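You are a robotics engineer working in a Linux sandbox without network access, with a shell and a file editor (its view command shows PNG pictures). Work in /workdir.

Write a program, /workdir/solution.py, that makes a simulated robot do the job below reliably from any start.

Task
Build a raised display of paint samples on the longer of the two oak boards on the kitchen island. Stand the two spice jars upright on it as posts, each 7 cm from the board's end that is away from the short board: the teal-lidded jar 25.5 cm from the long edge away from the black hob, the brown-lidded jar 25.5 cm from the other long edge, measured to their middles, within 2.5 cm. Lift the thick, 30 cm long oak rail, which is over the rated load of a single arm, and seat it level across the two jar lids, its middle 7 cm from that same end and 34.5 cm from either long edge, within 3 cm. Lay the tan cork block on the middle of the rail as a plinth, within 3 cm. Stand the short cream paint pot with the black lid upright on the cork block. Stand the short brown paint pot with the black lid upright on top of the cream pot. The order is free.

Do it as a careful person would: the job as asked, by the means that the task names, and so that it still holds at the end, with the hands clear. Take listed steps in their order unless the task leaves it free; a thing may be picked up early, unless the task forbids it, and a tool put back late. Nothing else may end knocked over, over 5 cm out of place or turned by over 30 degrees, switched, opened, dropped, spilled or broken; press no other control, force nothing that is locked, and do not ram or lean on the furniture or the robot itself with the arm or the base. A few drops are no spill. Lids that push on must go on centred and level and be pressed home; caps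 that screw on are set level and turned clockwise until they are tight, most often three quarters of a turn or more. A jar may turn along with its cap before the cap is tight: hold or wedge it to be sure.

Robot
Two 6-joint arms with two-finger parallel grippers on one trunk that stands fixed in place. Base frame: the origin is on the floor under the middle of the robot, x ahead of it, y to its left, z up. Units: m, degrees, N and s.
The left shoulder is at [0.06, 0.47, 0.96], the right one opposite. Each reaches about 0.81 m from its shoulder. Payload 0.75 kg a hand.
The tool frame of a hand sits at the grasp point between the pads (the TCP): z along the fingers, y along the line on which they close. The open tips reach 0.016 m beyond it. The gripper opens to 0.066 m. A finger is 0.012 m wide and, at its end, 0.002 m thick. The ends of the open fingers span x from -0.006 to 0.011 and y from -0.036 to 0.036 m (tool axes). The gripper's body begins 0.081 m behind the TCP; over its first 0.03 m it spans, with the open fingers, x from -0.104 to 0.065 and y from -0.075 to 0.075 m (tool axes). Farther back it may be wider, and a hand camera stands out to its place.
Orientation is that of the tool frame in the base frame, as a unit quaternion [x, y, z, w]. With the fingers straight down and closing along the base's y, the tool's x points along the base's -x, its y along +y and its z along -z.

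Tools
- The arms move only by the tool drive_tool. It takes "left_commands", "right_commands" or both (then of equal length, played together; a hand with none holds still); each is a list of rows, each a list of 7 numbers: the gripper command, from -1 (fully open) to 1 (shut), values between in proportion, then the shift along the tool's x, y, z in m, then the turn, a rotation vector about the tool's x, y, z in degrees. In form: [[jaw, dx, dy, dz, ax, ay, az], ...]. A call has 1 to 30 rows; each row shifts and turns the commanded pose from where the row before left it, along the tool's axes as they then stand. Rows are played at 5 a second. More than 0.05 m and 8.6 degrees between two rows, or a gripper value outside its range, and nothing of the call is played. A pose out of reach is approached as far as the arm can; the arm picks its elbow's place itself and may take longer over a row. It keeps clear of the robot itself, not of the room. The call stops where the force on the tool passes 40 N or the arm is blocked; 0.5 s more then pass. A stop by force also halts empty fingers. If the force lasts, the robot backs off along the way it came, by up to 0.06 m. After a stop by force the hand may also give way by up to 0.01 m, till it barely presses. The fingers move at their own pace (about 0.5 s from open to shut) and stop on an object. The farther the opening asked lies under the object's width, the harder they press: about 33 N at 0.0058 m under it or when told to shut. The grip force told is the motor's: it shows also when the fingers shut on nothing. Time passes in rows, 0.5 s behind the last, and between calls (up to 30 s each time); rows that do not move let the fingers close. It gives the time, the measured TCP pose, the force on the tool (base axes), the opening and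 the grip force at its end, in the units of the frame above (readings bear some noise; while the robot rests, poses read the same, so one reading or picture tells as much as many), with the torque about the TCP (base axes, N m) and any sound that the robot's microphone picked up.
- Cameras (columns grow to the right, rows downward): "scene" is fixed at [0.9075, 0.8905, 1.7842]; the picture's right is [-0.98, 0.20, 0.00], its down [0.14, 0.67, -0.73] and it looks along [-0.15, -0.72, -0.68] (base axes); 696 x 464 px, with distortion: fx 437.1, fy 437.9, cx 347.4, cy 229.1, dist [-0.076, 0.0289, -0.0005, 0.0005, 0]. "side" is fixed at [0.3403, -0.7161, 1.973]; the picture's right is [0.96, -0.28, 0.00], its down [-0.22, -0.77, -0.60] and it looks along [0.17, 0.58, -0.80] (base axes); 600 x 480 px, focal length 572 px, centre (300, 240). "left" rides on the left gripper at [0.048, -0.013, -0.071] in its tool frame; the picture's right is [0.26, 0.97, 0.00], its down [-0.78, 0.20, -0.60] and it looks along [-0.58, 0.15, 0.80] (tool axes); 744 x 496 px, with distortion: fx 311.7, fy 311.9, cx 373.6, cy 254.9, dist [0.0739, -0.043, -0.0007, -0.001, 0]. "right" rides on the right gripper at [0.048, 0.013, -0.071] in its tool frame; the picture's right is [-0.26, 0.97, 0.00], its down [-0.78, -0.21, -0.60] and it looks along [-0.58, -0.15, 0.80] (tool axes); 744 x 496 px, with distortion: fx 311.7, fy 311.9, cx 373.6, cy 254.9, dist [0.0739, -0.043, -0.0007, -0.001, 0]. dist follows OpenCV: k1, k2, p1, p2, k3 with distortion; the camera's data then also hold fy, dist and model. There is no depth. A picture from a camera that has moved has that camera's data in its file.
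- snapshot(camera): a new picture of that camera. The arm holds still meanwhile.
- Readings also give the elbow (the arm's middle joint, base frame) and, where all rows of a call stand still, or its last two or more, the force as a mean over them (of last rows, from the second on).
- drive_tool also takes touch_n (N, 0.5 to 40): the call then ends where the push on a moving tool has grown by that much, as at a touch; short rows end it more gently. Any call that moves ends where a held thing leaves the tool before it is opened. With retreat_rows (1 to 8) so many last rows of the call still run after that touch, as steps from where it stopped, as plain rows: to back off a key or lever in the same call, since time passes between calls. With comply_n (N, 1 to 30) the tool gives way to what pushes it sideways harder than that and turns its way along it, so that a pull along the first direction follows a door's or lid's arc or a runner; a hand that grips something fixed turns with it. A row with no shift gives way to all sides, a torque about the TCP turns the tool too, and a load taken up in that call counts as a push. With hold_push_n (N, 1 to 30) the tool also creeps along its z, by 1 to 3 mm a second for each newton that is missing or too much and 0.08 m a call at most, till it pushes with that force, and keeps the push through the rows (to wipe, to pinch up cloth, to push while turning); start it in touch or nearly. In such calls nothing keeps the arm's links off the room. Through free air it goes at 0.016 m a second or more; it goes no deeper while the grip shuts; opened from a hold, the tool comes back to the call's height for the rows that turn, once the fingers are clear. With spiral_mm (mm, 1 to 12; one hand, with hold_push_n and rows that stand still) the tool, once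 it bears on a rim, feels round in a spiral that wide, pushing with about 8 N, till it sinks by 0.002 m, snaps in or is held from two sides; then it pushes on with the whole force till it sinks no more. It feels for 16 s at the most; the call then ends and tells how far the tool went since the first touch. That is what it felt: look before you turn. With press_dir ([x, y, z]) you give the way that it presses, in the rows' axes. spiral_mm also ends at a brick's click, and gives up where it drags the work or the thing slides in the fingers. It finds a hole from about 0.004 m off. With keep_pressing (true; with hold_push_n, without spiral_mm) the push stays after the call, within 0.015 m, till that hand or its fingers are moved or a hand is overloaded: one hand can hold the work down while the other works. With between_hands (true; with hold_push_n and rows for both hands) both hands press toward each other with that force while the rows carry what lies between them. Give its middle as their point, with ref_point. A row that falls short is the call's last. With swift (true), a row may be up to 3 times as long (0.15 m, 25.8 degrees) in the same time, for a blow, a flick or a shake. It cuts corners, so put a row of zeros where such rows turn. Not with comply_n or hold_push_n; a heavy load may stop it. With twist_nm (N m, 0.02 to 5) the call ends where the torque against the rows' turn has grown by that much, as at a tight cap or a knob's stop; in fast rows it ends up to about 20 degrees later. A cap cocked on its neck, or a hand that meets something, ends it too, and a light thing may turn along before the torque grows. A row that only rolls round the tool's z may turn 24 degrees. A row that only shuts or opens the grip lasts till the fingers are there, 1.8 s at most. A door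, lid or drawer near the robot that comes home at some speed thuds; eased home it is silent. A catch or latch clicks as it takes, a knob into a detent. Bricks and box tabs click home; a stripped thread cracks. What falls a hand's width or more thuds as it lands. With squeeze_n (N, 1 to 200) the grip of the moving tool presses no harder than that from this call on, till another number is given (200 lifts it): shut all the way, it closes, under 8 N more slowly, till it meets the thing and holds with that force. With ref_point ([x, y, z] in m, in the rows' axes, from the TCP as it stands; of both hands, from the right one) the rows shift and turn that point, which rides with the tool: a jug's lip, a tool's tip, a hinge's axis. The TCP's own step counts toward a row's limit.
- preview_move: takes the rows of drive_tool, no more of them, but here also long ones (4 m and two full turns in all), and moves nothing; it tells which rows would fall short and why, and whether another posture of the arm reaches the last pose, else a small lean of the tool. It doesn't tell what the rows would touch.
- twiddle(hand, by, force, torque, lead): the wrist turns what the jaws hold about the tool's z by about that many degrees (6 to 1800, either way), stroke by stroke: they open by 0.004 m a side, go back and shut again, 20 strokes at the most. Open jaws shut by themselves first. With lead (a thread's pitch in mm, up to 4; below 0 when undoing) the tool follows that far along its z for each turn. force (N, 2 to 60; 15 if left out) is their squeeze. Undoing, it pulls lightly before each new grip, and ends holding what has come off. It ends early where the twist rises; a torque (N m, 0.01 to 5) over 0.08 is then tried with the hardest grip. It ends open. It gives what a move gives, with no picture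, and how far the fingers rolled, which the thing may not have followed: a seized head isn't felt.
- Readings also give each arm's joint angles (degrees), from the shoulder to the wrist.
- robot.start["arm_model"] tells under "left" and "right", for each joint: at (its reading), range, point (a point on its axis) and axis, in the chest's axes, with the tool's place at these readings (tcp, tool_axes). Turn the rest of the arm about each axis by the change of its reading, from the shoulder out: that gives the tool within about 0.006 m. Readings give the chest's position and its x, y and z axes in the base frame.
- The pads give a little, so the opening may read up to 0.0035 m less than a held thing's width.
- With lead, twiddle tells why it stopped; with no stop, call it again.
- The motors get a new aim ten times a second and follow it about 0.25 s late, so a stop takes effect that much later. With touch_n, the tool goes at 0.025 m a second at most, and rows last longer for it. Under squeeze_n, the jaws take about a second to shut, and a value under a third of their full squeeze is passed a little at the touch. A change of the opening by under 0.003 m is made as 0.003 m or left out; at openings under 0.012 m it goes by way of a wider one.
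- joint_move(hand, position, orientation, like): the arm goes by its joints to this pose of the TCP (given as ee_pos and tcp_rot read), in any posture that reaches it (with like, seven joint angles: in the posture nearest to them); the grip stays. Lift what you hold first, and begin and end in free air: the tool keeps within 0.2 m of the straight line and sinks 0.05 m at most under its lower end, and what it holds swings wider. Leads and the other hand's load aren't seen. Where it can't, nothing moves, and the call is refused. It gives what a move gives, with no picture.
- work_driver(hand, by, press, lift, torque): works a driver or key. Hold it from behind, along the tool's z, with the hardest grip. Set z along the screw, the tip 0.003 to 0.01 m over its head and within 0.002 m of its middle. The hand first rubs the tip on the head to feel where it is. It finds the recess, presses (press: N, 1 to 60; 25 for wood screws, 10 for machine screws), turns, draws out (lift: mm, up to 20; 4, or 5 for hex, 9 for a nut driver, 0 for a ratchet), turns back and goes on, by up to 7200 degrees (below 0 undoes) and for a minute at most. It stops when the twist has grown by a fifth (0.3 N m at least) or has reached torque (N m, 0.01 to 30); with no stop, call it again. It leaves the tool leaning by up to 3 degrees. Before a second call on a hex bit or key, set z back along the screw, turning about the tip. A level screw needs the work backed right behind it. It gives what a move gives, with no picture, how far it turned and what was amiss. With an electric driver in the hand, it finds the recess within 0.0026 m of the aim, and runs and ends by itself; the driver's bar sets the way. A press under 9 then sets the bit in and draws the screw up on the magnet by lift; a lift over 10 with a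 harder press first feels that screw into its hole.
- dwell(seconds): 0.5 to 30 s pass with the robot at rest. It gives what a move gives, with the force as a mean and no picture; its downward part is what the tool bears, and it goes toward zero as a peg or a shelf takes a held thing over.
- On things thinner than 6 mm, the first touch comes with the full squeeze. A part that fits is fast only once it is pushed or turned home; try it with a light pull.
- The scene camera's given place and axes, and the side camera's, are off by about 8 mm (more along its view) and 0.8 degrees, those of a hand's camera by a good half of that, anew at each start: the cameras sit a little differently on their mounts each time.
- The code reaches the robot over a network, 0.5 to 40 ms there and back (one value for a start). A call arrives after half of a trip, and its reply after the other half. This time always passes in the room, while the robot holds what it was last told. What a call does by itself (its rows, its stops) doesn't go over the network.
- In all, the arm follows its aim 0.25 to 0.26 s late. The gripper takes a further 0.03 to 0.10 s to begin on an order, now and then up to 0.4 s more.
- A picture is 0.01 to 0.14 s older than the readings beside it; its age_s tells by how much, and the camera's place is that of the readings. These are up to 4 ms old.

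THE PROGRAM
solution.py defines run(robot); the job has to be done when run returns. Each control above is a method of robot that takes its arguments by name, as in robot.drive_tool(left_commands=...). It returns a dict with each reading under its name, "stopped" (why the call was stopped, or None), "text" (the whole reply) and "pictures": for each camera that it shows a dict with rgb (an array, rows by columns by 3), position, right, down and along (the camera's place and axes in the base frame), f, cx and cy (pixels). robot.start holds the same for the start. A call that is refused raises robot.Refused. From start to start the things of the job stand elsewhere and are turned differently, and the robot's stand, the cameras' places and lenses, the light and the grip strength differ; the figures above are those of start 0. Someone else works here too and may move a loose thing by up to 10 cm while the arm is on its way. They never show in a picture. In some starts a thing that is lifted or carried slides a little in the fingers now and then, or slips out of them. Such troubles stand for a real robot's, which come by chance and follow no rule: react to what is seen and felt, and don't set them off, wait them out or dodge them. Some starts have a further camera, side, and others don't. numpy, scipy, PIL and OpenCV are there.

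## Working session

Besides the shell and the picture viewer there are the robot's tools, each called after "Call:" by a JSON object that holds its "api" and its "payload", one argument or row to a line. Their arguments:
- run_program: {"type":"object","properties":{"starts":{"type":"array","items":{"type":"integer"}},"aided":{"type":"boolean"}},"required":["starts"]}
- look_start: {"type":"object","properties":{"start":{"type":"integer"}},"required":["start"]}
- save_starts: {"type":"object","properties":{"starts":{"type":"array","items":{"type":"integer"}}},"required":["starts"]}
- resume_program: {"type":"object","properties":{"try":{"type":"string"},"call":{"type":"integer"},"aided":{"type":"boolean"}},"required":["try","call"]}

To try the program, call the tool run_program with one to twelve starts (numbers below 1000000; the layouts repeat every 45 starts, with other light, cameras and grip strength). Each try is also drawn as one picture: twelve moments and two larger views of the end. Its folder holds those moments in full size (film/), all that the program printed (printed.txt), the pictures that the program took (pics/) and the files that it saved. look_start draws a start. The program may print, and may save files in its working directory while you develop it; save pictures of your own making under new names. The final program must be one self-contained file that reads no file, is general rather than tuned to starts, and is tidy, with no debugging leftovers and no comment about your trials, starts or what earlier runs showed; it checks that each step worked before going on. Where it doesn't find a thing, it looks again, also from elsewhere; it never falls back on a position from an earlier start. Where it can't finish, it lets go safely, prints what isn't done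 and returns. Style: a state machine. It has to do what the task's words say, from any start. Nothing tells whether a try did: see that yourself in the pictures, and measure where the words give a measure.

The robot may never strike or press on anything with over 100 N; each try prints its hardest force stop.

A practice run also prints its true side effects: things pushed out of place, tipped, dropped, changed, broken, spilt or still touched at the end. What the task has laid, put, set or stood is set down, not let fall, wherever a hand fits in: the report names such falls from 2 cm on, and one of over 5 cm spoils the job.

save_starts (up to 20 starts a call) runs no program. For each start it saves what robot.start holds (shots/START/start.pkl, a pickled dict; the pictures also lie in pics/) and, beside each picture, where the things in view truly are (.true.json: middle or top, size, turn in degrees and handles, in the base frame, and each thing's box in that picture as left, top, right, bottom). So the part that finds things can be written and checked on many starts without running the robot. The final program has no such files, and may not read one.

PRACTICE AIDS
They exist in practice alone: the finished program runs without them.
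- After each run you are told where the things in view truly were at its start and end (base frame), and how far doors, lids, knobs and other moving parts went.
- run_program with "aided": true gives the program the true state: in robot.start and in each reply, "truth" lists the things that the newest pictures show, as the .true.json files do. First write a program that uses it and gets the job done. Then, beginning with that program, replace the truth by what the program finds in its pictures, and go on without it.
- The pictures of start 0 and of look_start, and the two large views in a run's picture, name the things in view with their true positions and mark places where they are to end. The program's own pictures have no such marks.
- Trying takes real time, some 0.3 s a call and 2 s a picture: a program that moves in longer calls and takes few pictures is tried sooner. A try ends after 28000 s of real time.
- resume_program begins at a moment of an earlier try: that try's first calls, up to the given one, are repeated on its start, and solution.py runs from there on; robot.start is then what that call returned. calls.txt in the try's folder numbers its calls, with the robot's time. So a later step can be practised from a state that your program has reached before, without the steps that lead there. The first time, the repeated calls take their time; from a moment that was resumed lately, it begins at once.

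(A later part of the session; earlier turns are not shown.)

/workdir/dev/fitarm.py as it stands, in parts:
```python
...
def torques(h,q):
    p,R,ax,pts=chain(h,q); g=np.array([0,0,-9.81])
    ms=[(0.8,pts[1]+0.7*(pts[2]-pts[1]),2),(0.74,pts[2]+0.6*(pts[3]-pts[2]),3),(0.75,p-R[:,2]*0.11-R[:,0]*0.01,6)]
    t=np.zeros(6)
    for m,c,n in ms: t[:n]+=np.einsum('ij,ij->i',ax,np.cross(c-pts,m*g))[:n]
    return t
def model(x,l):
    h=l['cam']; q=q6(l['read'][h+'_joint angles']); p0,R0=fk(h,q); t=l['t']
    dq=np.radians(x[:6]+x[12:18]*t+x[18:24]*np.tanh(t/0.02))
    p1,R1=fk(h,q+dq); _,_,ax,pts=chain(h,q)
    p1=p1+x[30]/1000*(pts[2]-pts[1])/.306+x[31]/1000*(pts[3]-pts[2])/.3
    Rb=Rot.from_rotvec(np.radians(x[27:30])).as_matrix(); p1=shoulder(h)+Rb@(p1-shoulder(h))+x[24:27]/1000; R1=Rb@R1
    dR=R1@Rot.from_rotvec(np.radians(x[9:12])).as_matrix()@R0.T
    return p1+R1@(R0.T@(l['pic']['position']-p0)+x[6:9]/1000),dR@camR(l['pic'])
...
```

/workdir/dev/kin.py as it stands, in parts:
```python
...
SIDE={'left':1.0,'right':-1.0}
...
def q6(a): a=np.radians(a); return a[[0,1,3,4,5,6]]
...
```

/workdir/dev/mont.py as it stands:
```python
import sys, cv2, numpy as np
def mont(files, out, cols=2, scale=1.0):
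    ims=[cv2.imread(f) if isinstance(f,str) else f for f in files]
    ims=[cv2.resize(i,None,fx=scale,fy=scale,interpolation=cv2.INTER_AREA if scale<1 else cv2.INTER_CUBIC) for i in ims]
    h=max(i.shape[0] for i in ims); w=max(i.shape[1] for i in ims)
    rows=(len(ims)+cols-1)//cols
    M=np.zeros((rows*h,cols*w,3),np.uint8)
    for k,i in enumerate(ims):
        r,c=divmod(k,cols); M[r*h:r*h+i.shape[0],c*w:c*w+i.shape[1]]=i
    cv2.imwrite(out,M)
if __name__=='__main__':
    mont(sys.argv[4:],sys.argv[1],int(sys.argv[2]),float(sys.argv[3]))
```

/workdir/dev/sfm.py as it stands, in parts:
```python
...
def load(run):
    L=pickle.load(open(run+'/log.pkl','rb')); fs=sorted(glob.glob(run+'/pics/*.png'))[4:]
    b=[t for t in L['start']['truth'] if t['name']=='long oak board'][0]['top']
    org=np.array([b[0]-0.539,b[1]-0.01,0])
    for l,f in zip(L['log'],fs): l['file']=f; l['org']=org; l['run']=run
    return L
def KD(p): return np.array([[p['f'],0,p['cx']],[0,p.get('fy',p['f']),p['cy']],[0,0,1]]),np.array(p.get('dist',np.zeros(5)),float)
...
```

```bash
cd /workdir
python3 - <<'E'
import sys; sys.path.insert(0,'dev')
from sfm import *
from mont import mont
V=pickle.load(open('dev/true_views.pkl','rb'))
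def proj(l,P):
    K,D=KD(l['pic']); q=(np.atleast_2d(P)-l['C'])@l['R']
    return cv2.projectPoints(q,np.zeros(3),np.zeros(3),K,D)[0].reshape(-1,2),q[:,2]
ims=[]
for run in sorted({l['run'] for l in V}):
    L=load(run); org=L['log'][0]['org']; cream=np.array([t for t in L['start']['truth'] if t['name'].startswith('cream')][0]['centre'])
    for P,rad in ((org+[.045,.21,.96],.07),(org+[.045,-.21,.96],.07),(org+[.055,.3,.92],.085),(cream,.045),(org+[.065,-.3,.93],.045),(org+[.225,.12,1.034],.1)):
        best=None
        for l in V:
            if l['run']!=run: continue
            uv,z=proj(l,P); u,v=uv[0]; z=z[0]
            if z<0.06: continue
            r=rad*311/z
            if 230<u<520 and r*.7<v<215 and (best is None or z<best[0]): best=(z,l,u,v,r)
        if best is None: ims.append(np.zeros((260,260,3),np.uint8)); continue
        z,l,u,v,r=best; s=130/r
        ims.append(cv2.warpAffine(cv2.imread(l['file']),np.array([[-s,0,130+s*u],[0,-s,130+s*v]]),(260,260),flags=cv2.INTER_CUBIC))
mont(ims,'view/a.png',6)
E
```

```text
(no output)
```

View /workdir/view/a.png

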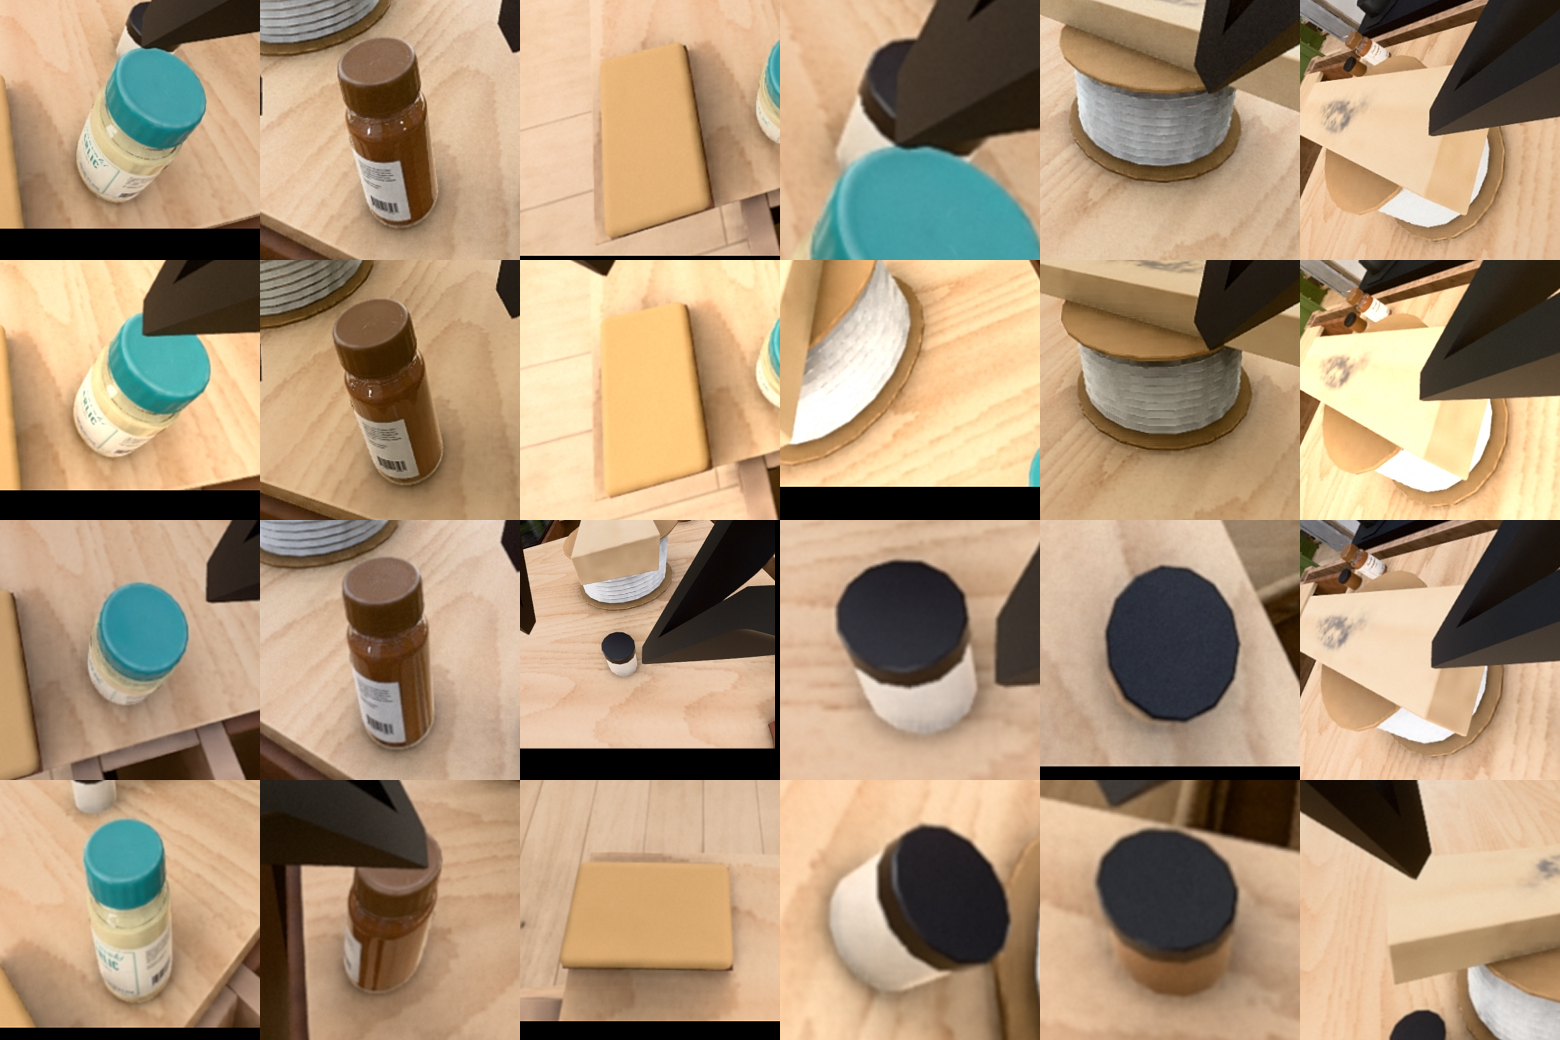

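```bash
cd /workdir; cat > dev/fit2.py <<'E'
from fitarm import *
ctr=np.array([.1,0,.904])
for l in V: l['C']=l['org']+ctr+(l['C']-l['org']-ctr)*1.0061
sig=np.array([3]*6+[6]*3+[.6]*3+[.5]*6+[.2]*6+[6]*3+[.5]*3+[1]*2); out={}
for run in sorted({l['run'] for l in V}):
    for h in ('left','right'):
        ls=[l for l in V if l['run']==run and l['cam']==h and l['near']>70]
        for l in ls: l['t']=torques(h,q6(l['read'][h+'_joint angles']))
        def res(x):
            o=[]
            for l in ls:
                c,r=model(x,l); o.append(np.r_[(c-l['C'])*1000/0.25,np.degrees(Rot.from_matrix(r@l['R'].T).as_rotvec())/0.04])
            return np.r_[np.concatenate(o),x/sig]
        s=least_squares(res,np.zeros(len(sig)),loss='soft_l1'); s=least_squares(res,s.x,loss='cauchy',f_scale=2); r=s.fun[:6*len(ls)].reshape(-1,6); x=s.x
        print(run[-2:],h[0],'%.2f'%(np.median(abs(r[:,:3]))*.25),'mount',x[6:12].round(1),'c',x[13:17],'b',x[19:24],'base',x[24:27].round(1),x[30:].round(1)); out[run,h]=x
pickle.dump(out,open('dev/params.pkl','wb'))
from mont import mont
ims=[]
for (run,h),x in list(out.items())[:6]:
    ls=[l for l in V if l['run']==run and l['cam']==h]
    im=np.percentile([cv2.imread(l['file']) for l in ls[:20]],70,axis=0); im=(255*(im/255)**0.6).astype(np.uint8)
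    s=SIDE[h]; Rm=Rot.from_matrix(np.array([[.2568*s,.9665,0],[-.7752,.206*s,-.5972],[-.5772,.1533*s,.8021]]).T).as_matrix(); c=np.array([.0485,-.0129*s,-.0704])+x[6:9]/1000; Rm=Rot.from_rotvec(np.radians(x[9:12])).as_matrix()@Rm
    K,D=KD(ls[0]['pic'])
    for sg in (1,-1):
        F=np.array([[-.006,0,.016],[.006,0,.016],[-.006,.002,.016],[.006,.002,.016],[-.026,0,-.045],[.026,0,-.045],[-.026,.022,-.045],[.026,.022,-.045]]); F[:,1]=(F[:,1]+.033)*sg
        for a,b in ((0,1),(2,3),(0,4),(1,5),(2,6),(3,7),(4,5)):
            P=(np.linspace(F[a],F[b],20)-c)@Rm; P=P[np.hypot(P[:,0],P[:,1])<1.4*P[:,2]]
            if len(P)>1: cv2.polylines(im,[cv2.projectPoints(P,np.zeros(3),np.zeros(3),K,D)[0].astype(np.int32)],False,(0,0,255) if a in(0,1,4) else (0,255,0),1)
    ims.append(im[120:])
mont(ims[:4],'view/a.png',2)
E
python3 dev/fit2.py
```

```text
t0 l 0.11 mount [ 2.  -0.6  7.8  0.4 -0.1 -0. ] c [-0.01 -0.02 -0.09  0.22] b [ 0.   -0.    0.05 -0.01 -0.02] base [-5.6  1.5  1. ] [ 0.1 -0.3]
t0 r 0.13 mount [-0.7 -5.   3.1  0.1 -0.1  0. ] c [-0.01 -0.33  0.08  0.41] b [ 0.    0.   -0.01 -0.41 -0.04] base [ 3.7  1.6 -0. ] [-0.1  0.7]
t1 l 0.15 mount [-4.   0.3  3.  -0.3 -0.1 -0. ] c [-0.01 -0.06  0.04  0.22] b [ 0.    0.    0.02  0.07 -0.05] base [4.7 1.5 1.1] [-0.  -0.4]
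t1 r 0.11 mount [ 0.2 -0.9  0.6 -0.3  0.3  0. ] c [-0.01 -0.13  0.02  0.21] b [ 0.    0.    0.01 -0.07 -0.06] base [ 6.7 -3.2  0.8] [-0.3  0.1]
12 l 0.15 mount [ 0.7  4.3 -0.6  0.  -0.  -0.1] c [0.   0.01 0.12 0.13] b [ 0.   -0.   -0.01  0.04 -0.02] base [-9.3 -2.7  1.2] [-0.3 -0.1]
12 r 0.11 mount [-4.2 -2.6  8.1  0.6 -0.4 -0.1] c [-0.01 -0.05 -0.18  0.06] b [ 0.    0.    0.   -0.02 -0.06] base [5.3 1.8 0.7] [-0.3 -0.2]
t3 l 0.33 mount [ 1.4  3.4  4.5 -0.  -0.   0. ] c [ 0.03 -0.2   0.96  0.95] b [ 0.    0.   -0.1   0.17 -0.4 ] base [3.6 0.5 0.8] [-4.8 -0.8]
t3 r 0.21 mount [ -2.4   1.3 -11.5  -0.3   0.2  -0.1] c [ 0.   -0.03  0.38  0.18] b [-0.   -0.    0.03  0.   -0.23] base [ 0.5  2.7 -2.8] [ 0.4 -0.8]
```

View /workdir/view/a.png

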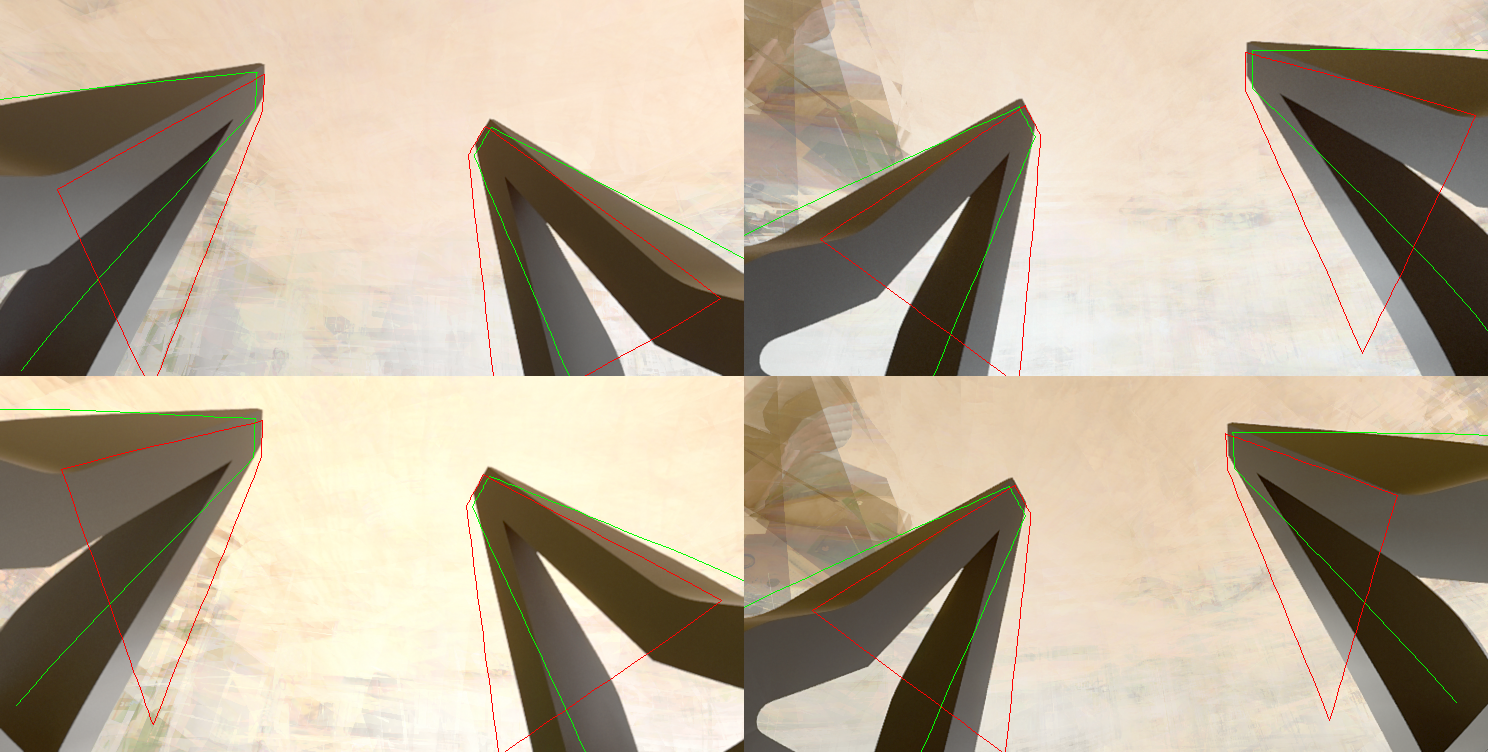

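```bash
cd /workdir; mkdir -p src
cat > src/1_arm.py <<'E'
"""Builds a raised display of paint samples on the long oak board.

The arms read their own poses some millimetres and degrees wrong, so the program first calibrates
both of them on their own pictures of the room. From then on it works in the board's frame: the
origin lies on the board's top in the middle of its near end, x runs along the board, y to the left
and z up. Things are measured by fitting their outlines to the pictures of the hand cameras.
A state machine (Job) picks the next step from what it sees, and checks each step before the next.

Poses are 4 x 4 matrices, lengths are in metres, and angles are in radians unless they are named.
"""
import itertools
from dataclasses import dataclass

import cv2
import numpy as np
from numpy.linalg import inv, norm
from scipy import ndimage
from scipy.spatial.transform import Rotation

DEG = np.pi / 180
UP = np.array([0.0, 0.0, 1.0])


class Trouble(Exception):
    """A step did not go as planned."""


# ------------------------------------------------------------------------------------------ poses

def shift(x=0.0, y=0.0, z=0.0):
    pose = np.eye(4)
    pose[:3, 3] = x, y, z
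    return pose


def turn(axis, angle):
    i, j = {"x": (1, 2), "y": (2, 0), "z": (0, 1)}[axis]
    pose = np.eye(4)
    pose[i, i] = pose[j, j] = np.cos(angle)
    pose[j, i] = np.sin(angle)
    pose[i, j] = -pose[j, i]
    return pose


def twist(vector):
    """The pose for a shift and a rotation vector."""
    pose = shift(*vector[:3])
    pose[:3, :3] = cv2.Rodrigues(np.array(vector[3:], float))[0]
    return pose


def step_between(a, b):
    """The shift and the rotation vector that lead from a to b, in the axes of a."""
    change = inv(a) @ b
    return np.r_[change[:3, 3], Rotation.from_matrix(change[:3, :3]).as_rotvec()]


def blend(a, b, share):
    return a @ twist(step_between(a, b) * share)


def place(pose, points):
    return np.asarray(points) @ pose[:3, :3].T + pose[:3, 3]


def unit(vectors):
    return vectors / np.maximum(norm(vectors, axis=-1, keepdims=True), 1e-12)


def bearing(vector):
    return np.arctan2(vector[1], vector[0])


def wrapped(angle, period=2 * np.pi):
    return (angle + period / 2) % period - period / 2


FLANGE = turn("y", 90 * DEG)


def attitude(yaw, pitch, roll=0.0):
    """The tool's turn when its fingers point along yaw and dip by pitch."""
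    return turn("z", yaw) @ turn("y", pitch) @ turn("x", roll) @ FLANGE


# ------------------------------------------------------------------------------------------- arms

UPPER_ARM = np.array([0.05955, 0.0, 0.3])
FOREARM = 0.3
HAND = 0.1997
OPENING = 0.066
OPEN, SHUT = -1.0, 1.0
FRICTION = np.array([0.22, 0.95, 0.55, 0.25, 0.3, 0.25]) * DEG    # how far a moving joint trails
GIVE = np.array([0.0, 0.21, 0.25, 0.7, 1.5, 0.0]) * DEG           # how far it yields to 1 N m
OWN_WEIGHT = np.array([0.0, 14.0, 5.0, 3.0, 2.0, 0.0])            # as N at the tool, joint by joint


class Arm:
    """One arm: its calibrated kinematics, its last reading and what it was last told."""

    def __init__(self, name, start):
        model = start["arm_model"][name]
        self.name = name
        self.side = 1.0 if name == "left" else -1.0
        self.limits = np.delete(np.array(model["range"]), 2, axis=0) * DEG
        self.told_base = shift(*np.round(np.add(start["chest position"], model["point"][1]), 3))
        self.base = self.told_base
        self.offsets = np.zeros(6)
        self.q = self.gap = None
        self.read(start)
        self.told_mount = inv(self.told_tool(self.q)) @ camera_pose(start["pictures"][name])
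        self.mount = self.told_mount
        self.command = self.q
        self.command_known = False
        self.lead = np.zeros(6)
        self.trim = np.zeros(6)
        self.jaw = OPEN
        self.load = 0.0

    def frames(self, q):
        """Shoulder, elbow, wrist and tool, in the frame of the arm's base."""
        shoulder = turn("z", -self.side * q[0]) @ turn("y", q[1])
        elbow = shoulder @ shift(*UPPER_ARM) @ turn("y", q[2] - 90 * DEG)
        wrist = elbow @ shift(FOREARM) @ turn("x", -self.side * q[3]) @ turn("y", q[4])
        return shoulder, elbow, wrist, wrist @ shift(HAND) @ turn("x", -self.side * q[5]) @ FLANGE

    def angles(self, tool):
        """The joint angles for a tool pose in the frame of the arm's base."""
        wrist = place(tool, [0, 0, -HAND])
        upper, crank = norm(UPPER_ARM), np.arctan2(UPPER_ARM[0], UPPER_ARM[2])
        cosine = (wrist @ wrist - upper ** 2 - FOREARM ** 2) / (2 * upper * FOREARM)
        bend = np.arccos(np.clip(cosine, -1, 1))
        lean = (np.arctan2(norm(wrist[:2]), wrist[2])
                - np.arctan2(FOREARM * np.sin(bend), upper + FOREARM * np.cos(bend)))
        rest = (turn("z", bearing(wrist)) @ turn("y", lean + bend - 90 * DEG)).T @ tool @ FLANGE.T
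        return np.array([-self.side * bearing(wrist), lean - crank, bend + crank,
                         -self.side * np.arctan2(rest[1, 0], -rest[2, 0]),
                         np.arccos(np.clip(rest[0, 0], -1, 1)),
                         -self.side * np.arctan2(rest[0, 1], rest[0, 2])])

    def told_tool(self, q):
        """The tool's pose as the robot tells it at these readings."""
        return self.told_base @ self.frames(q)[3]

    def tool(self, q=None):
        """The tool's true pose at these readings, or at the last ones."""
        return self.base @ self.frames((self.q if q is None else q) + self.offsets)[3]

    def solve(self, pose):
        """The readings at which the tool truly has this pose."""
        return self.angles(inv(self.base) @ pose) - self.offsets

    def margin(self, q):
        """How far the joints are from their ends, a straight elbow and a straight wrist."""
        return min(np.min(q - self.limits[:, 0]), np.min(self.limits[:, 1] - q),
                   q[2] - 20 * DEG, q[4] - 8 * DEG)

    def levers(self, q):
        """The tool's shift per turn of each joint (3 x 6)."""
        here = self.tool(q)[:3, 3]
        return np.array([(self.tool(q + dq)[:3, 3] - here) / 1e-4 for dq in np.eye(6) * 1e-4]).T

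    def read(self, reply):
        pose = shift(*reply[self.name + "_ee_pos"])
        pose[:3, :3] = Rotation.from_quat(reply[self.name + "_tcp_rot"]).as_matrix()
        self.q = self.angles(inv(self.told_base) @ pose)
        self.gap = reply[self.name + "_finger_gap"]

    def aim(self, q, motion):
        """The command that brings the soft joints to q, against weight and friction."""
        self.lead = np.clip(self.lead + motion / (0.15 * DEG), -1, 1)
        sag = -GIVE * (OWN_WEIGHT + self.load) * self.levers(q)[2]
        command = q - sag + FRICTION * self.lead + self.trim
        return np.clip(command, self.limits[:, 0] + DEG, self.limits[:, 1] - DEG)

    def row_to(self, command):
        step = step_between(self.told_tool(self.command), self.told_tool(command))
        self.command = command
        return [self.jaw, *step[:3].tolist(), *(step[3:] / DEG).tolist()]

    def line(self, *poses):
        """A joint path from here through these poses, with the tool on straight lines."""
        path, last = [self.q], self.tool()
        for pose in poses:
            step = step_between(last, pose)
            count = int(max(norm(step[:3]) / 0.01, norm(step[3:]) / (4 * DEG))) + 1
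            path += [self.solve(last @ twist(step * k / count)) for k in range(1, count + 1)]
            last = pose
        return np.array(path)


def camera_pose(picture):
    pose = shift(*picture["position"])
    axes = np.array([picture["right"], picture["down"], picture["along"]]).T
    pose[:3, :3] = Rotation.from_matrix(axes).as_matrix()
    return pose


FAST, STEADY, SLOW = 0.028, 0.014, 0.005    # metres a row


class Body:
    """Moves one arm or both together, and keeps their readings up to date."""

    def __init__(self, robot):
        self.robot = robot
        self.left, self.right = self.arms = [Arm(name, robot.start) for name in ("left", "right")]

    def call(self, control, **arguments):
        try:
            reply = getattr(self.robot, control)(**arguments)
        except self.robot.Refused as refusal:
            reply = {"stopped": f"{control} was refused: {refusal}"}
        for arm in self.arms:
            if arm.name + "_ee_pos" in reply:
                arm.read(reply)
        if reply["stopped"]:
            for arm in self.arms:
                if arm.name + "_commands" in arguments:
                    arm.command_known = False
            raise Trouble(reply["stopped"])
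        return reply

    def take_command(self, arm):
        """Tells the arm to stay where it is, so that it is known where its next rows begin."""
        arm.lead, arm.trim = np.zeros(6), np.zeros(6)
        arm.command = arm.aim(arm.q, 0.0)
        pose = arm.told_tool(arm.command)
        self.call("joint_move", hand=arm.name, position=pose[:3, 3].tolist(),
                  orientation=Rotation.from_matrix(pose[:3, :3]).as_quat().tolist(),
                  like=np.insert(arm.command / DEG, 2, 0.0).tolist())
        arm.command_known = True

    def play(self, commands, **options):
        """Sends equally long lists of joint commands, one list for each arm."""
        rows = {arm.name + "_commands": [arm.row_to(command) for command in series]
                for arm, series in commands.items()}
        for first in range(0, max(map(len, rows.values())), 30):
            self.call("drive_tool", **{key: series[first:first + 30]
                                       for key, series in rows.items()}, **options)

    def prepare(self, arms):
        for arm in arms:
            if not arm.command_known:
                self.take_command(arm)

    def follow(self, paths, speed):
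        """Runs along a joint path for each arm, easing in and out; they arrive together."""
        self.prepare(paths)
        progress = {}
        for arm, path in paths.items():
            tools = [arm.tool(q) for q in path]
            steps = np.array([step_between(a, b) for a, b in zip(tools, tools[1:])])
            lengths = np.maximum(norm(steps[:, :3], axis=1), 0.27 * norm(steps[:, 3:], axis=1))
            lengths = np.maximum(lengths, 0.15 * np.abs(np.diff(path, axis=0)).max(axis=1))
            progress[arm] = np.r_[0, np.cumsum(lengths + 1e-9)]
        count = int(max(marks[-1] for marks in progress.values()) / speed) + 4
        paces = np.minimum(np.minimum(np.arange(1, count + 1) / 2, np.arange(count, 0, -1) / 4), 1)
        shares = np.r_[0, np.cumsum(paces)] / paces.sum()
        commands = {}
        for arm, marks in progress.items():
            qs = np.array([np.interp(shares * marks[-1], marks, joint) for joint in paths[arm].T]).T
            if marks[-1] > 0.1:
                arm.trim = np.zeros(6)
            commands[arm] = [arm.aim(q, q - last) for last, q in zip(qs, qs[1:])]
        self.play(commands)

    def glide(self, routes, speed):
        """Moves each arm's tool on straight lines through its list of poses."""
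        paths = {arm: arm.line(*poses) for arm, poses in routes.items()}
        for arm, path in paths.items():
            if min(map(arm.margin, path)) < min(0.0, arm.margin(arm.q) - DEG):
                raise Trouble(f"the {arm.name} arm cannot reach")
        self.follow(paths, speed)

    def settle(self, targets, tolerance=0.0015, attempts=8):
        """Nudges the tools to their targets' positions; gives the largest miss that is left."""
        self.prepare(targets)
        for attempt in range(attempts + 1):
            misses = {arm: (pose - arm.tool())[:3, 3] for arm, pose in targets.items()}
            worst = max(map(norm, misses.values()))
            if worst < tolerance or attempt == attempts:
                return worst
            commands = {}
            for arm, miss in misses.items():
                if norm(miss) >= tolerance:
                    levers = arm.levers(arm.q)[:, :3]
                    dq = np.linalg.solve(levers.T @ levers + 0.03 ** 2 * np.eye(3), levers.T @ miss)
                    dq[np.abs(dq) * norm(levers, axis=0) < 0.0005] = 0
                    dq = np.r_[np.clip(0.8 * dq, -1.5 * DEG, 1.5 * DEG), 0, 0, 0]
                    lead = np.clip(arm.lead + 1.2 * np.sign(dq), -1, 1)
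                    commands[arm] = [arm.command + dq + FRICTION * (lead - arm.lead)]
                    arm.lead, arm.trim = lead, arm.trim + 0.5 * dq
            self.play(commands)

    def grip(self, arms, jaw, **options):
        self.prepare(arms)
        for arm in arms:
            arm.jaw = jaw
        self.play({arm: [arm.command] * 5 for arm in arms}, **options)

    def rest(self):
        self.call("dwell", seconds=0.5)


E
cat > dev/tail.py <<'E'


# ---- development recorder
_run = run
def run(robot):
    import pickle, sys, io, traceback, time, builtins
    calls = []; out = open('log.txt', 'w'); real = builtins.print
    def strip(r):
        r = dict(r); r['pictures'] = {c: {k: v for k, v in p.items() if k != 'rgb'} for c, p in r.get('pictures', {}).items()}; return r
    class Proxy:
        Refused = robot.Refused; start = robot.start; t = 0.0; truth = robot.start.get('truth')
        def __getattr__(self, name):
            def f(**kw):
                try: r = getattr(robot, name)(**kw)
                except robot.Refused as e:
                    calls.append((name, kw, str(e))); raise
                calls.append((name, kw, strip(r))); Proxy.t = r.get('t', Proxy.t)
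                if name == 'snapshot': Proxy.truth = r.get('truth')
                return r
            return f
    def dbg(*a): real('[%d %.0fs]' % (len(calls), Proxy.t), *a, file=out); out.flush()
    def both(*a): dbg('PRINT', *a); real(*a)
    globals().update(dbg=dbg, print=both, PROXY=Proxy)
    np.set_printoptions(precision=4, suppress=True, linewidth=200)
    try:
        if 'install_debug' in globals(): install_debug()
        _run(Proxy())
    except Exception:
        both(traceback.format_exc()[-1500:])
    pickle.dump(dict(start=strip(robot.start), calls=calls), open('log.pkl', 'wb')); out.close()
E
cat > dev/build.sh <<'E'
#!/bin/bash
cd /workdir; cat src/[1-9]_*.py "$@" > solution.py; cat src/[1-9]_*.py > dev/sol.py; python3 -m py_compile solution.py && wc -l solution.py
E
chmod +x dev/build.sh
cat > dev/exp1.py <<'E'
SURVEY=[(0.27,0.30,1.17,10,82,0),(0.30,0.16,1.19,35,78,-25),(0.39,0.14,1.15,45,85,50),(0.40,0.24,1.13,35,85,-75),(0.52,0.22,1.16,30,72,100),
        (0.46,0.38,1.13,10,85,80),(0.34,0.42,1.12,10,80,45),(0.27,0.27,1.08,30,58,0),(0.30,0.20,1.12,45,35,0),(0.36,0.24,1.14,75,35,-80),(0.47,0.24,1.16,75,25,-90),(0.36,0.28,1.15,30,70,130)]
def survey_pose(arm,k):
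    x,y,z,yaw,pitch,roll=SURVEY[k]; s=arm.side
    return shift(x,0.05+s*y,z)@attitude(-s*yaw*DEG,pitch*DEG,s*roll*DEG)
def run(robot):
    body=Body(robot)
    def go(ps):
        body.follow({a:np.linspace(a.q,a.solve(p),12) for a,p in ps.items()},FAST)
    def err(ps): return [((a.tool()-p)[:3,3]*1000).round(1) for a,p in ps.items()]
    def shots():
        body.rest()
        for a in body.arms: body.call('snapshot',camera=a.name)
    for k in range(len(SURVEY)):
        ps={a:survey_pose(a,k) for a in body.arms}; go(ps); dbg('survey',*err(ps)); shots(); dbg('     rested',*err(ps))
    rng=np.random.default_rng(0)
    for k in range(8):
        ps={}
        for a in body.arms:
            p=np.array([rng.uniform(.36,.5),0.05+a.side*rng.uniform(.16,.33),1.15]); ps[a]=shift(*p)@attitude(bearing(p-a.base[:3,3]),rng.uniform(45,75)*DEG)
        go(ps); dbg('go',*err(ps))
        for j in range(2):
            ps={a:p@shift(0,0,0.025) for a,p in ps.items()}; body.glide({a:[p] for a,p in ps.items()},SLOW); dbg(' glide',*err(ps))
            for i in range(6):
                if body.settle(ps,0.0012,0)<0.0012: break
                body.settle(ps,0.0012,1); dbg('    settle',*err(ps))
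        shots()
E
dev/build.sh dev/exp1.py dev/tail.py; python3 - <<'E'
import pickle,numpy as np
exec(open('/workdir/dev/sol.py').read()); exec(open('/workdir/dev/exp1.py').read())
class R: start=pickle.load(open('/workdir/shots/0/start.pkl','rb'))
b=Body(R)
for k in range(len(SURVEY)): print(*[(a.solve(survey_pose(a,k))/DEG).round() for a in b.arms])
for a in b.arms:
    qs=[a.q]+[a.solve(survey_pose(a,k)) for k in range(len(SURVEY))]
    print([min(a.tool(q)[2,3] for q in np.linspace(x,y,12)).round(3).item() for x,y in zip(qs,qs[1:])])
E
```

```text
362 solution.py
[ 32. -23.  92.  -3. 104.  21.] [ 50. -11.  81.  -5. 104.  38.]
[ 49.  -4.  70.  -3. 102.  38.] [ 59.  15.  45.  -5. 109.  46.]
[ 40.  16.  51.   0. 108. -55.] [ 49.  40.  11.  -0. 124. -46.]
[28.  3. 73.  1. 99. 68.] [ 40.  16.  55.  -0. 104.  80.]
[  23.   24.   39.    2.  100. -107.] [ 34.  40.  11.  -1. 111. -97.]
[  6.   7.  68.   0. 100. -84.] [ 20.  12.  61.  -1. 102. -71.]
[ -1. -20. 100.   2.  91. -56.] [ 21. -17.  97.  -2.  90. -34.]
[ 39. -40. 126.  -6.  62.  11.] [ 59. -24. 116. -17.  61.  34.]
[ 40. -38. 128.   7.  36.  -9.] [ 59. -22. 117. -21.  33.  26.]
[  5. -19. 111.  54.  73.   0.] [ 25. -14. 106.  48.  57.  14.]
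[ 1.  1. 92. 65. 74.  4.] [16.  4. 89. 62. 61. 12.]
[  24.  -16.   92.    2.   84. -136.] [  41.   -6.   82.   -4.   84. -120.]
[1.17, 1.17, 1.15, 1.13, 1.13, 1.13, 1.12, 1.08, 1.08, 1.107, 1.14, 1.135]
[1.158, 1.17, 1.14, 1.13, 1.13, 1.13, 1.12, 1.08, 1.08, 1.1, 1.14, 1.132]
```

```bash
cd /workdir; sed -i 's/(0.39,0.14,1.15,45,85,50)/(0.37,0.17,1.13,45,80,50)/; s/(0.52,0.22,1.16,30,72,100)/(0.50,0.26,1.15,30,66,100)/' dev/exp1.py; dev/build.sh dev/exp1.py dev/tail.py
```

```text
362 solution.py
```

Call:
{"api": "run_program", "payload": {
  "starts": [1,26,40],
  "aided": true
}}

```text
start 1: the program ran to its end; ended at 174 s after 164 calls; force stops 0; side effects: none; picture: runs/007_start1/film.png
truly, at the start (base frame, m): spice jar middle [0.39, 0.25, 0.954], turned 180.0 degrees; long oak board top [0.884, 0.05, 0.904], turned 180.0 degrees; spice jar middle [0.39, -0.17, 0.954], turned 180.0 degrees; oak plinth rail middle [0.57, 0.04, 1.034], turned -90.0 degrees; cork sanding block middle [0.4, 0.34, 0.918], turned 180.0 degrees; cream touch-up paint pot middle [0.553, 0.335, 0.928], turned 159.0 degrees; brown touch-up paint pot middle [0.41, -0.26, 0.928], turned 180.0 degrees; lid middle [0.39, 0.25, 0.998], turned 180.0 degrees; lid middle [0.39, -0.17, 0.998], turned 180.0 degrees; white cable drum middle [0.57, 0.04, 0.959], turned 180.0 degrees
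truly, at the end (base frame, m): spice jar middle [0.39, 0.25, 0.954], turned 180.0 degrees; long oak board top [0.884, 0.05, 0.904], turned 180.0 degrees; spice jar middle [0.39, -0.17, 0.954], turned 180.0 degrees; oak plinth rail middle [0.57, 0.04, 1.034], turned -90.0 degrees; cork sanding block middle [0.4, 0.34, 0.918], turned 180.0 degrees; cream touch-up paint pot middle [0.553, 0.335, 0.928], turned 159.0 degrees; brown touch-up paint pot middle [0.41, -0.26, 0.928], turned 180.0 degrees; lid middle [0.39, 0.25, 0.998], turned 180.0 degrees; lid middle [0.39, -0.17, 0.998], turned 180.0 degrees; white cable drum middle [0.57, 0.04, 0.959], turned 180.0 degrees

start 26: the program ran to its end; ended at 156 s after 141 calls; force stops 0; side effects: none; picture: runs/007_start26/film.png
truly, at the start (base frame, m): spice jar middle [0.44, 0.3, 0.954], turned -180.0 degrees; long oak board top [0.934, 0.1, 0.904], turned -180.0 degrees; spice jar middle [0.44, -0.12, 0.954], turned -180.0 degrees; oak plinth rail middle [0.62, 0.09, 1.034], turned -90.0 degrees; cork sanding block middle [0.45, 0.39, 0.918], turned -180.0 degrees; cream touch-up paint pot middle [0.51, 0.294, 0.928], turned -28.0 degrees; brown touch-up paint pot middle [0.46, -0.21, 0.928], turned -180.0 degrees; lid middle [0.44, 0.3, 0.998], turned 180.0 degrees; lid middle [0.44, -0.12, 0.998], turned 180.0 degrees; white cable drum middle [0.62, 0.09, 0.959], turned 180.0 degrees
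truly, at the end (base frame, m): spice jar middle [0.44, 0.3, 0.954], turned -180.0 degrees; long oak board top [0.934, 0.1, 0.904], turned -180.0 degrees; spice jar middle [0.44, -0.12, 0.954], turned -180.0 degrees; oak plinth rail middle [0.62, 0.09, 1.034], turned -90.0 degrees; cork sanding block middle [0.45, 0.39, 0.918], turned -180.0 degrees; cream touch-up paint pot middle [0.51, 0.294, 0.928], turned -28.0 degrees; brown touch-up paint pot middle [0.46, -0.21, 0.928], turned -180.0 degrees; lid middle [0.44, 0.3, 0.998], turned 180.0 degrees; lid middle [0.44, -0.12, 0.998], turned 180.0 degrees; white cable drum middle [0.62, 0.09, 0.959], turned 180.0 degrees

start 40: the program ran to its end; ended at 181 s after 176 calls; force stops 0; side effects: none; picture: runs/007_start40/film.png
truly, at the start (base frame, m): spice jar middle [0.39, 0.35, 0.954], turned 180.0 degrees; long oak board top [0.884, 0.15, 0.904], turned 180.0 degrees; spice jar middle [0.39, -0.07, 0.954], turned 180.0 degrees; oak plinth rail middle [0.57, 0.14, 1.034], turned -90.0 degrees; cork sanding block middle [0.4, 0.44, 0.918], turned 180.0 degrees; cream touch-up paint pot middle [0.504, 0.285, 0.928], turned -66.0 degrees; brown touch-up paint pot middle [0.41, -0.16, 0.928], turned 180.0 degrees; lid middle [0.39, 0.35, 0.998], turned 180.0 degrees; white cable drum middle [0.57, 0.14, 0.959], turned -180.0 degrees; lid middle [0.39, -0.07, 0.998], turned 180.0 degrees
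truly, at the end (base frame, m): spice jar middle [0.39, 0.35, 0.954], turned 180.0 degrees; long oak board top [0.884, 0.15, 0.904], turned 180.0 degrees; spice jar middle [0.39, -0.07, 0.954], turned 180.0 degrees; oak plinth rail middle [0.57, 0.14, 1.034], turned -90.0 degrees; cork sanding block middle [0.4, 0.44, 0.918], turned 180.0 degrees; cream touch-up paint pot middle [0.504, 0.285, 0.928], turned -66.0 degrees; brown touch-up paint pot middle [0.41, -0.16, 0.928], turned 180.0 degrees; lid middle [0.39, 0.35, 0.998], turned 180.0 degrees; lid middle [0.39, -0.07, 0.998], turned 180.0 degrees; white cable drum middle [0.57, 0.14, 0.959], turned -180.0 degrees
```

```bash
cd /workdir; sed -n '1,6p;25,75p' runs/007_start1/log.txt; wc -l runs/007*/log.txt
```

```text
[3 4s] survey [-0.8  1.9  2.2] [1.8 1.1 0.5]
[6 6s]      rested [-0.7  2.3  2.1] [1.8 1.4 0.7]
[7 8s] survey [-0.1 -1.2  0.9] [-0.9 -0.4  2.9]
[10 9s]      rested [ 0.  -1.7  1.1] [-0.9 -0.2  3.1]
[11 13s] survey [ 0.1  0.4 -0.5] [-0.2  0.4 -0.2]
[14 14s]      rested [ 0.2  0.5 -0.8] [ 0.1  0.9 -1.6]
[53 66s] go [-1.  -0.6  1.8] [-2.5 -1.7  3. ]
[54 68s]  glide [-1.2  0.6  0.1] [ 0.9 -0.4  0.2]
[55 69s]     settle [-0.3 -0.2  1.1] [ 0.9 -0.4 -0.4]
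[56 71s]  glide [0.2 0.  5.4] [ 1.2 -0.5 -0.2]
[57 72s]     settle [ 1.3 -0.3  2.5] [ 0.2  0.2 -0.9]
[58 73s]     settle [-0.3  0.5 -2.7] [ 0.1  0.2 -0.9]
[59 74s]     settle [-0.7  0.3 -0.3] [-0.   0.2 -0.9]
[63 77s] go [-0.5 -0.2  4.3] [0.6 0.4 5.5]
[64 79s]  glide [-0.3  1.7  1.4] [ 2.5 -1.1  7.6]
[65 80s]     settle [ 0.3 -0.  -2. ] [0.3 1.  3.1]
[66 80s]     settle [-0.2 -2.  -0.3] [-1.5  0.  -3.6]
[67 81s]     settle [-1.   0.7  3.9] [-0.2 -0.9 -1.8]
[68 82s]     settle [-0.7  2.1  1.9] [0.5 1.  3.6]
[69 83s]     settle [ 0.4 -1.  -2.4] [0.3 1.  0.7]
[70 84s]     settle [ 0.9 -0.6 -1.7] [-0.5 -0.9 -4.5]
[71 86s]  glide [-0.3 -0.5  0.3] [ 0.5 -0.5  3.4]
[72 86s]     settle [-0.3 -0.5  0.1] [0.7 0.4 1.3]
[73 87s]     settle [-0.3 -0.5 -0.2] [-1.  -0.2 -3.3]
[74 88s]     settle [-0.3 -0.3 -0.4] [-0.7  0.2 -2.1]
[75 89s]     settle [-0.4 -0.3 -0.7] [0.1 1.6 3.5]
[76 90s]     settle [-0.4 -0.4 -0.9] [ 0.7 -0.4 -0.7]
[80 93s] go [-1.8 -0.7  3.1] [-0.3  0.3  2.2]
[81 95s]  glide [-2.1 -0.2  1.9] [0.7 0.6 0.9]
[82 96s]     settle [ 0.9  0.8 -1.3] [ 0.2 -0.2 -1.8]
[83 97s]     settle [ 1.1  0.4 -0.5] [-0.8 -1.1  2.8]
[84 97s]     settle [-0.3 -0.7 -0.2] [-0.3 -0.7  3.5]
[85 98s]     settle [-0.4 -0.7 -0. ] [ 1.6  0.7 -3.7]
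[86 99s]     settle [-0.6 -0.8  0.2] [ 0.9  0.8 -4.3]
[87 100s]     settle [-0.7 -1.2  0.1] [-0.6 -1.   6. ]
[88 102s]  glide [-1.3 -0.8  1.7] [ 0.7 -0.3  2. ]
[89 103s]     settle [0.5 0.2 0.7] [-0.6  1.   0.4]
[90 104s]     settle [0.6 0.3 0.4] [-0.3  0.7 -0.1]
[94 107s] go [-1.6  0.3  5.4] [-0.7  0.   1.5]
[95 109s]  glide [0.3 0.3 2.5] [ 0.5 -0.   1.9]
[96 110s]     settle [ 0.2  0.1 -0.4] [0.4 0.6 0.6]
[97 112s]  glide [-1.   1.1 -2.3] [-1.   0.1  1. ]
[98 113s]     settle [ 1.  -2.3  4.8] [ 1.4  0.2 -0. ]
[99 114s]     settle [ 0.6 -1.1  2.7] [ 0.9 -0.1 -1.8]
[100 114s]     settle [-0.3  1.1 -4.2] [-1.8 -0.5  3.2]
[101 115s]     settle [-1.2  0.2  2. ] [-1.3 -0.5  3.6]
[102 116s]     settle [ 0.  -0.8  6.6] [ 1.3  1.6 -3.7]
[103 117s]     settle [ 2.1 -1.7 -1.4] [ 1.4  0.8 -4.5]
[107 120s] go [-0.1 -0.2  1.5] [-0.2  1.1  4.3]
[108 122s]  glide [ 0.1 -0.2  0. ] [ 0.7 -0.7 -0. ]
[109 124s]  glide [ 0.3 -0.1  0.3] [ 1.1 -0.9  2.1]
[110 125s]     settle [ 0.3 -0.1  0.1] [-0.6  1.7 -0.4]
[111 126s]     settle [ 0.3 -0.1 -0.2] [-0.6  1.3 -0.5]
[112 126s]     settle [ 0.2  0.1 -0.4] [ 1.  -1.5 -0.6]
[113 127s]     settle [ 0.2  0.2 -0.6] [ 0.7 -1.6 -0.2]
[114 128s]     settle [ 0.2  0.2 -0.8] [-1.3  2.1  1.1]
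[115 129s]     settle [ 0.3  0.2 -0.9] [-0.  -0.1  1.1]
  112 runs/007_start1/log.txt
   89 runs/007_start26/log.txt
  124 runs/007_start40/log.txt
  325 total
```

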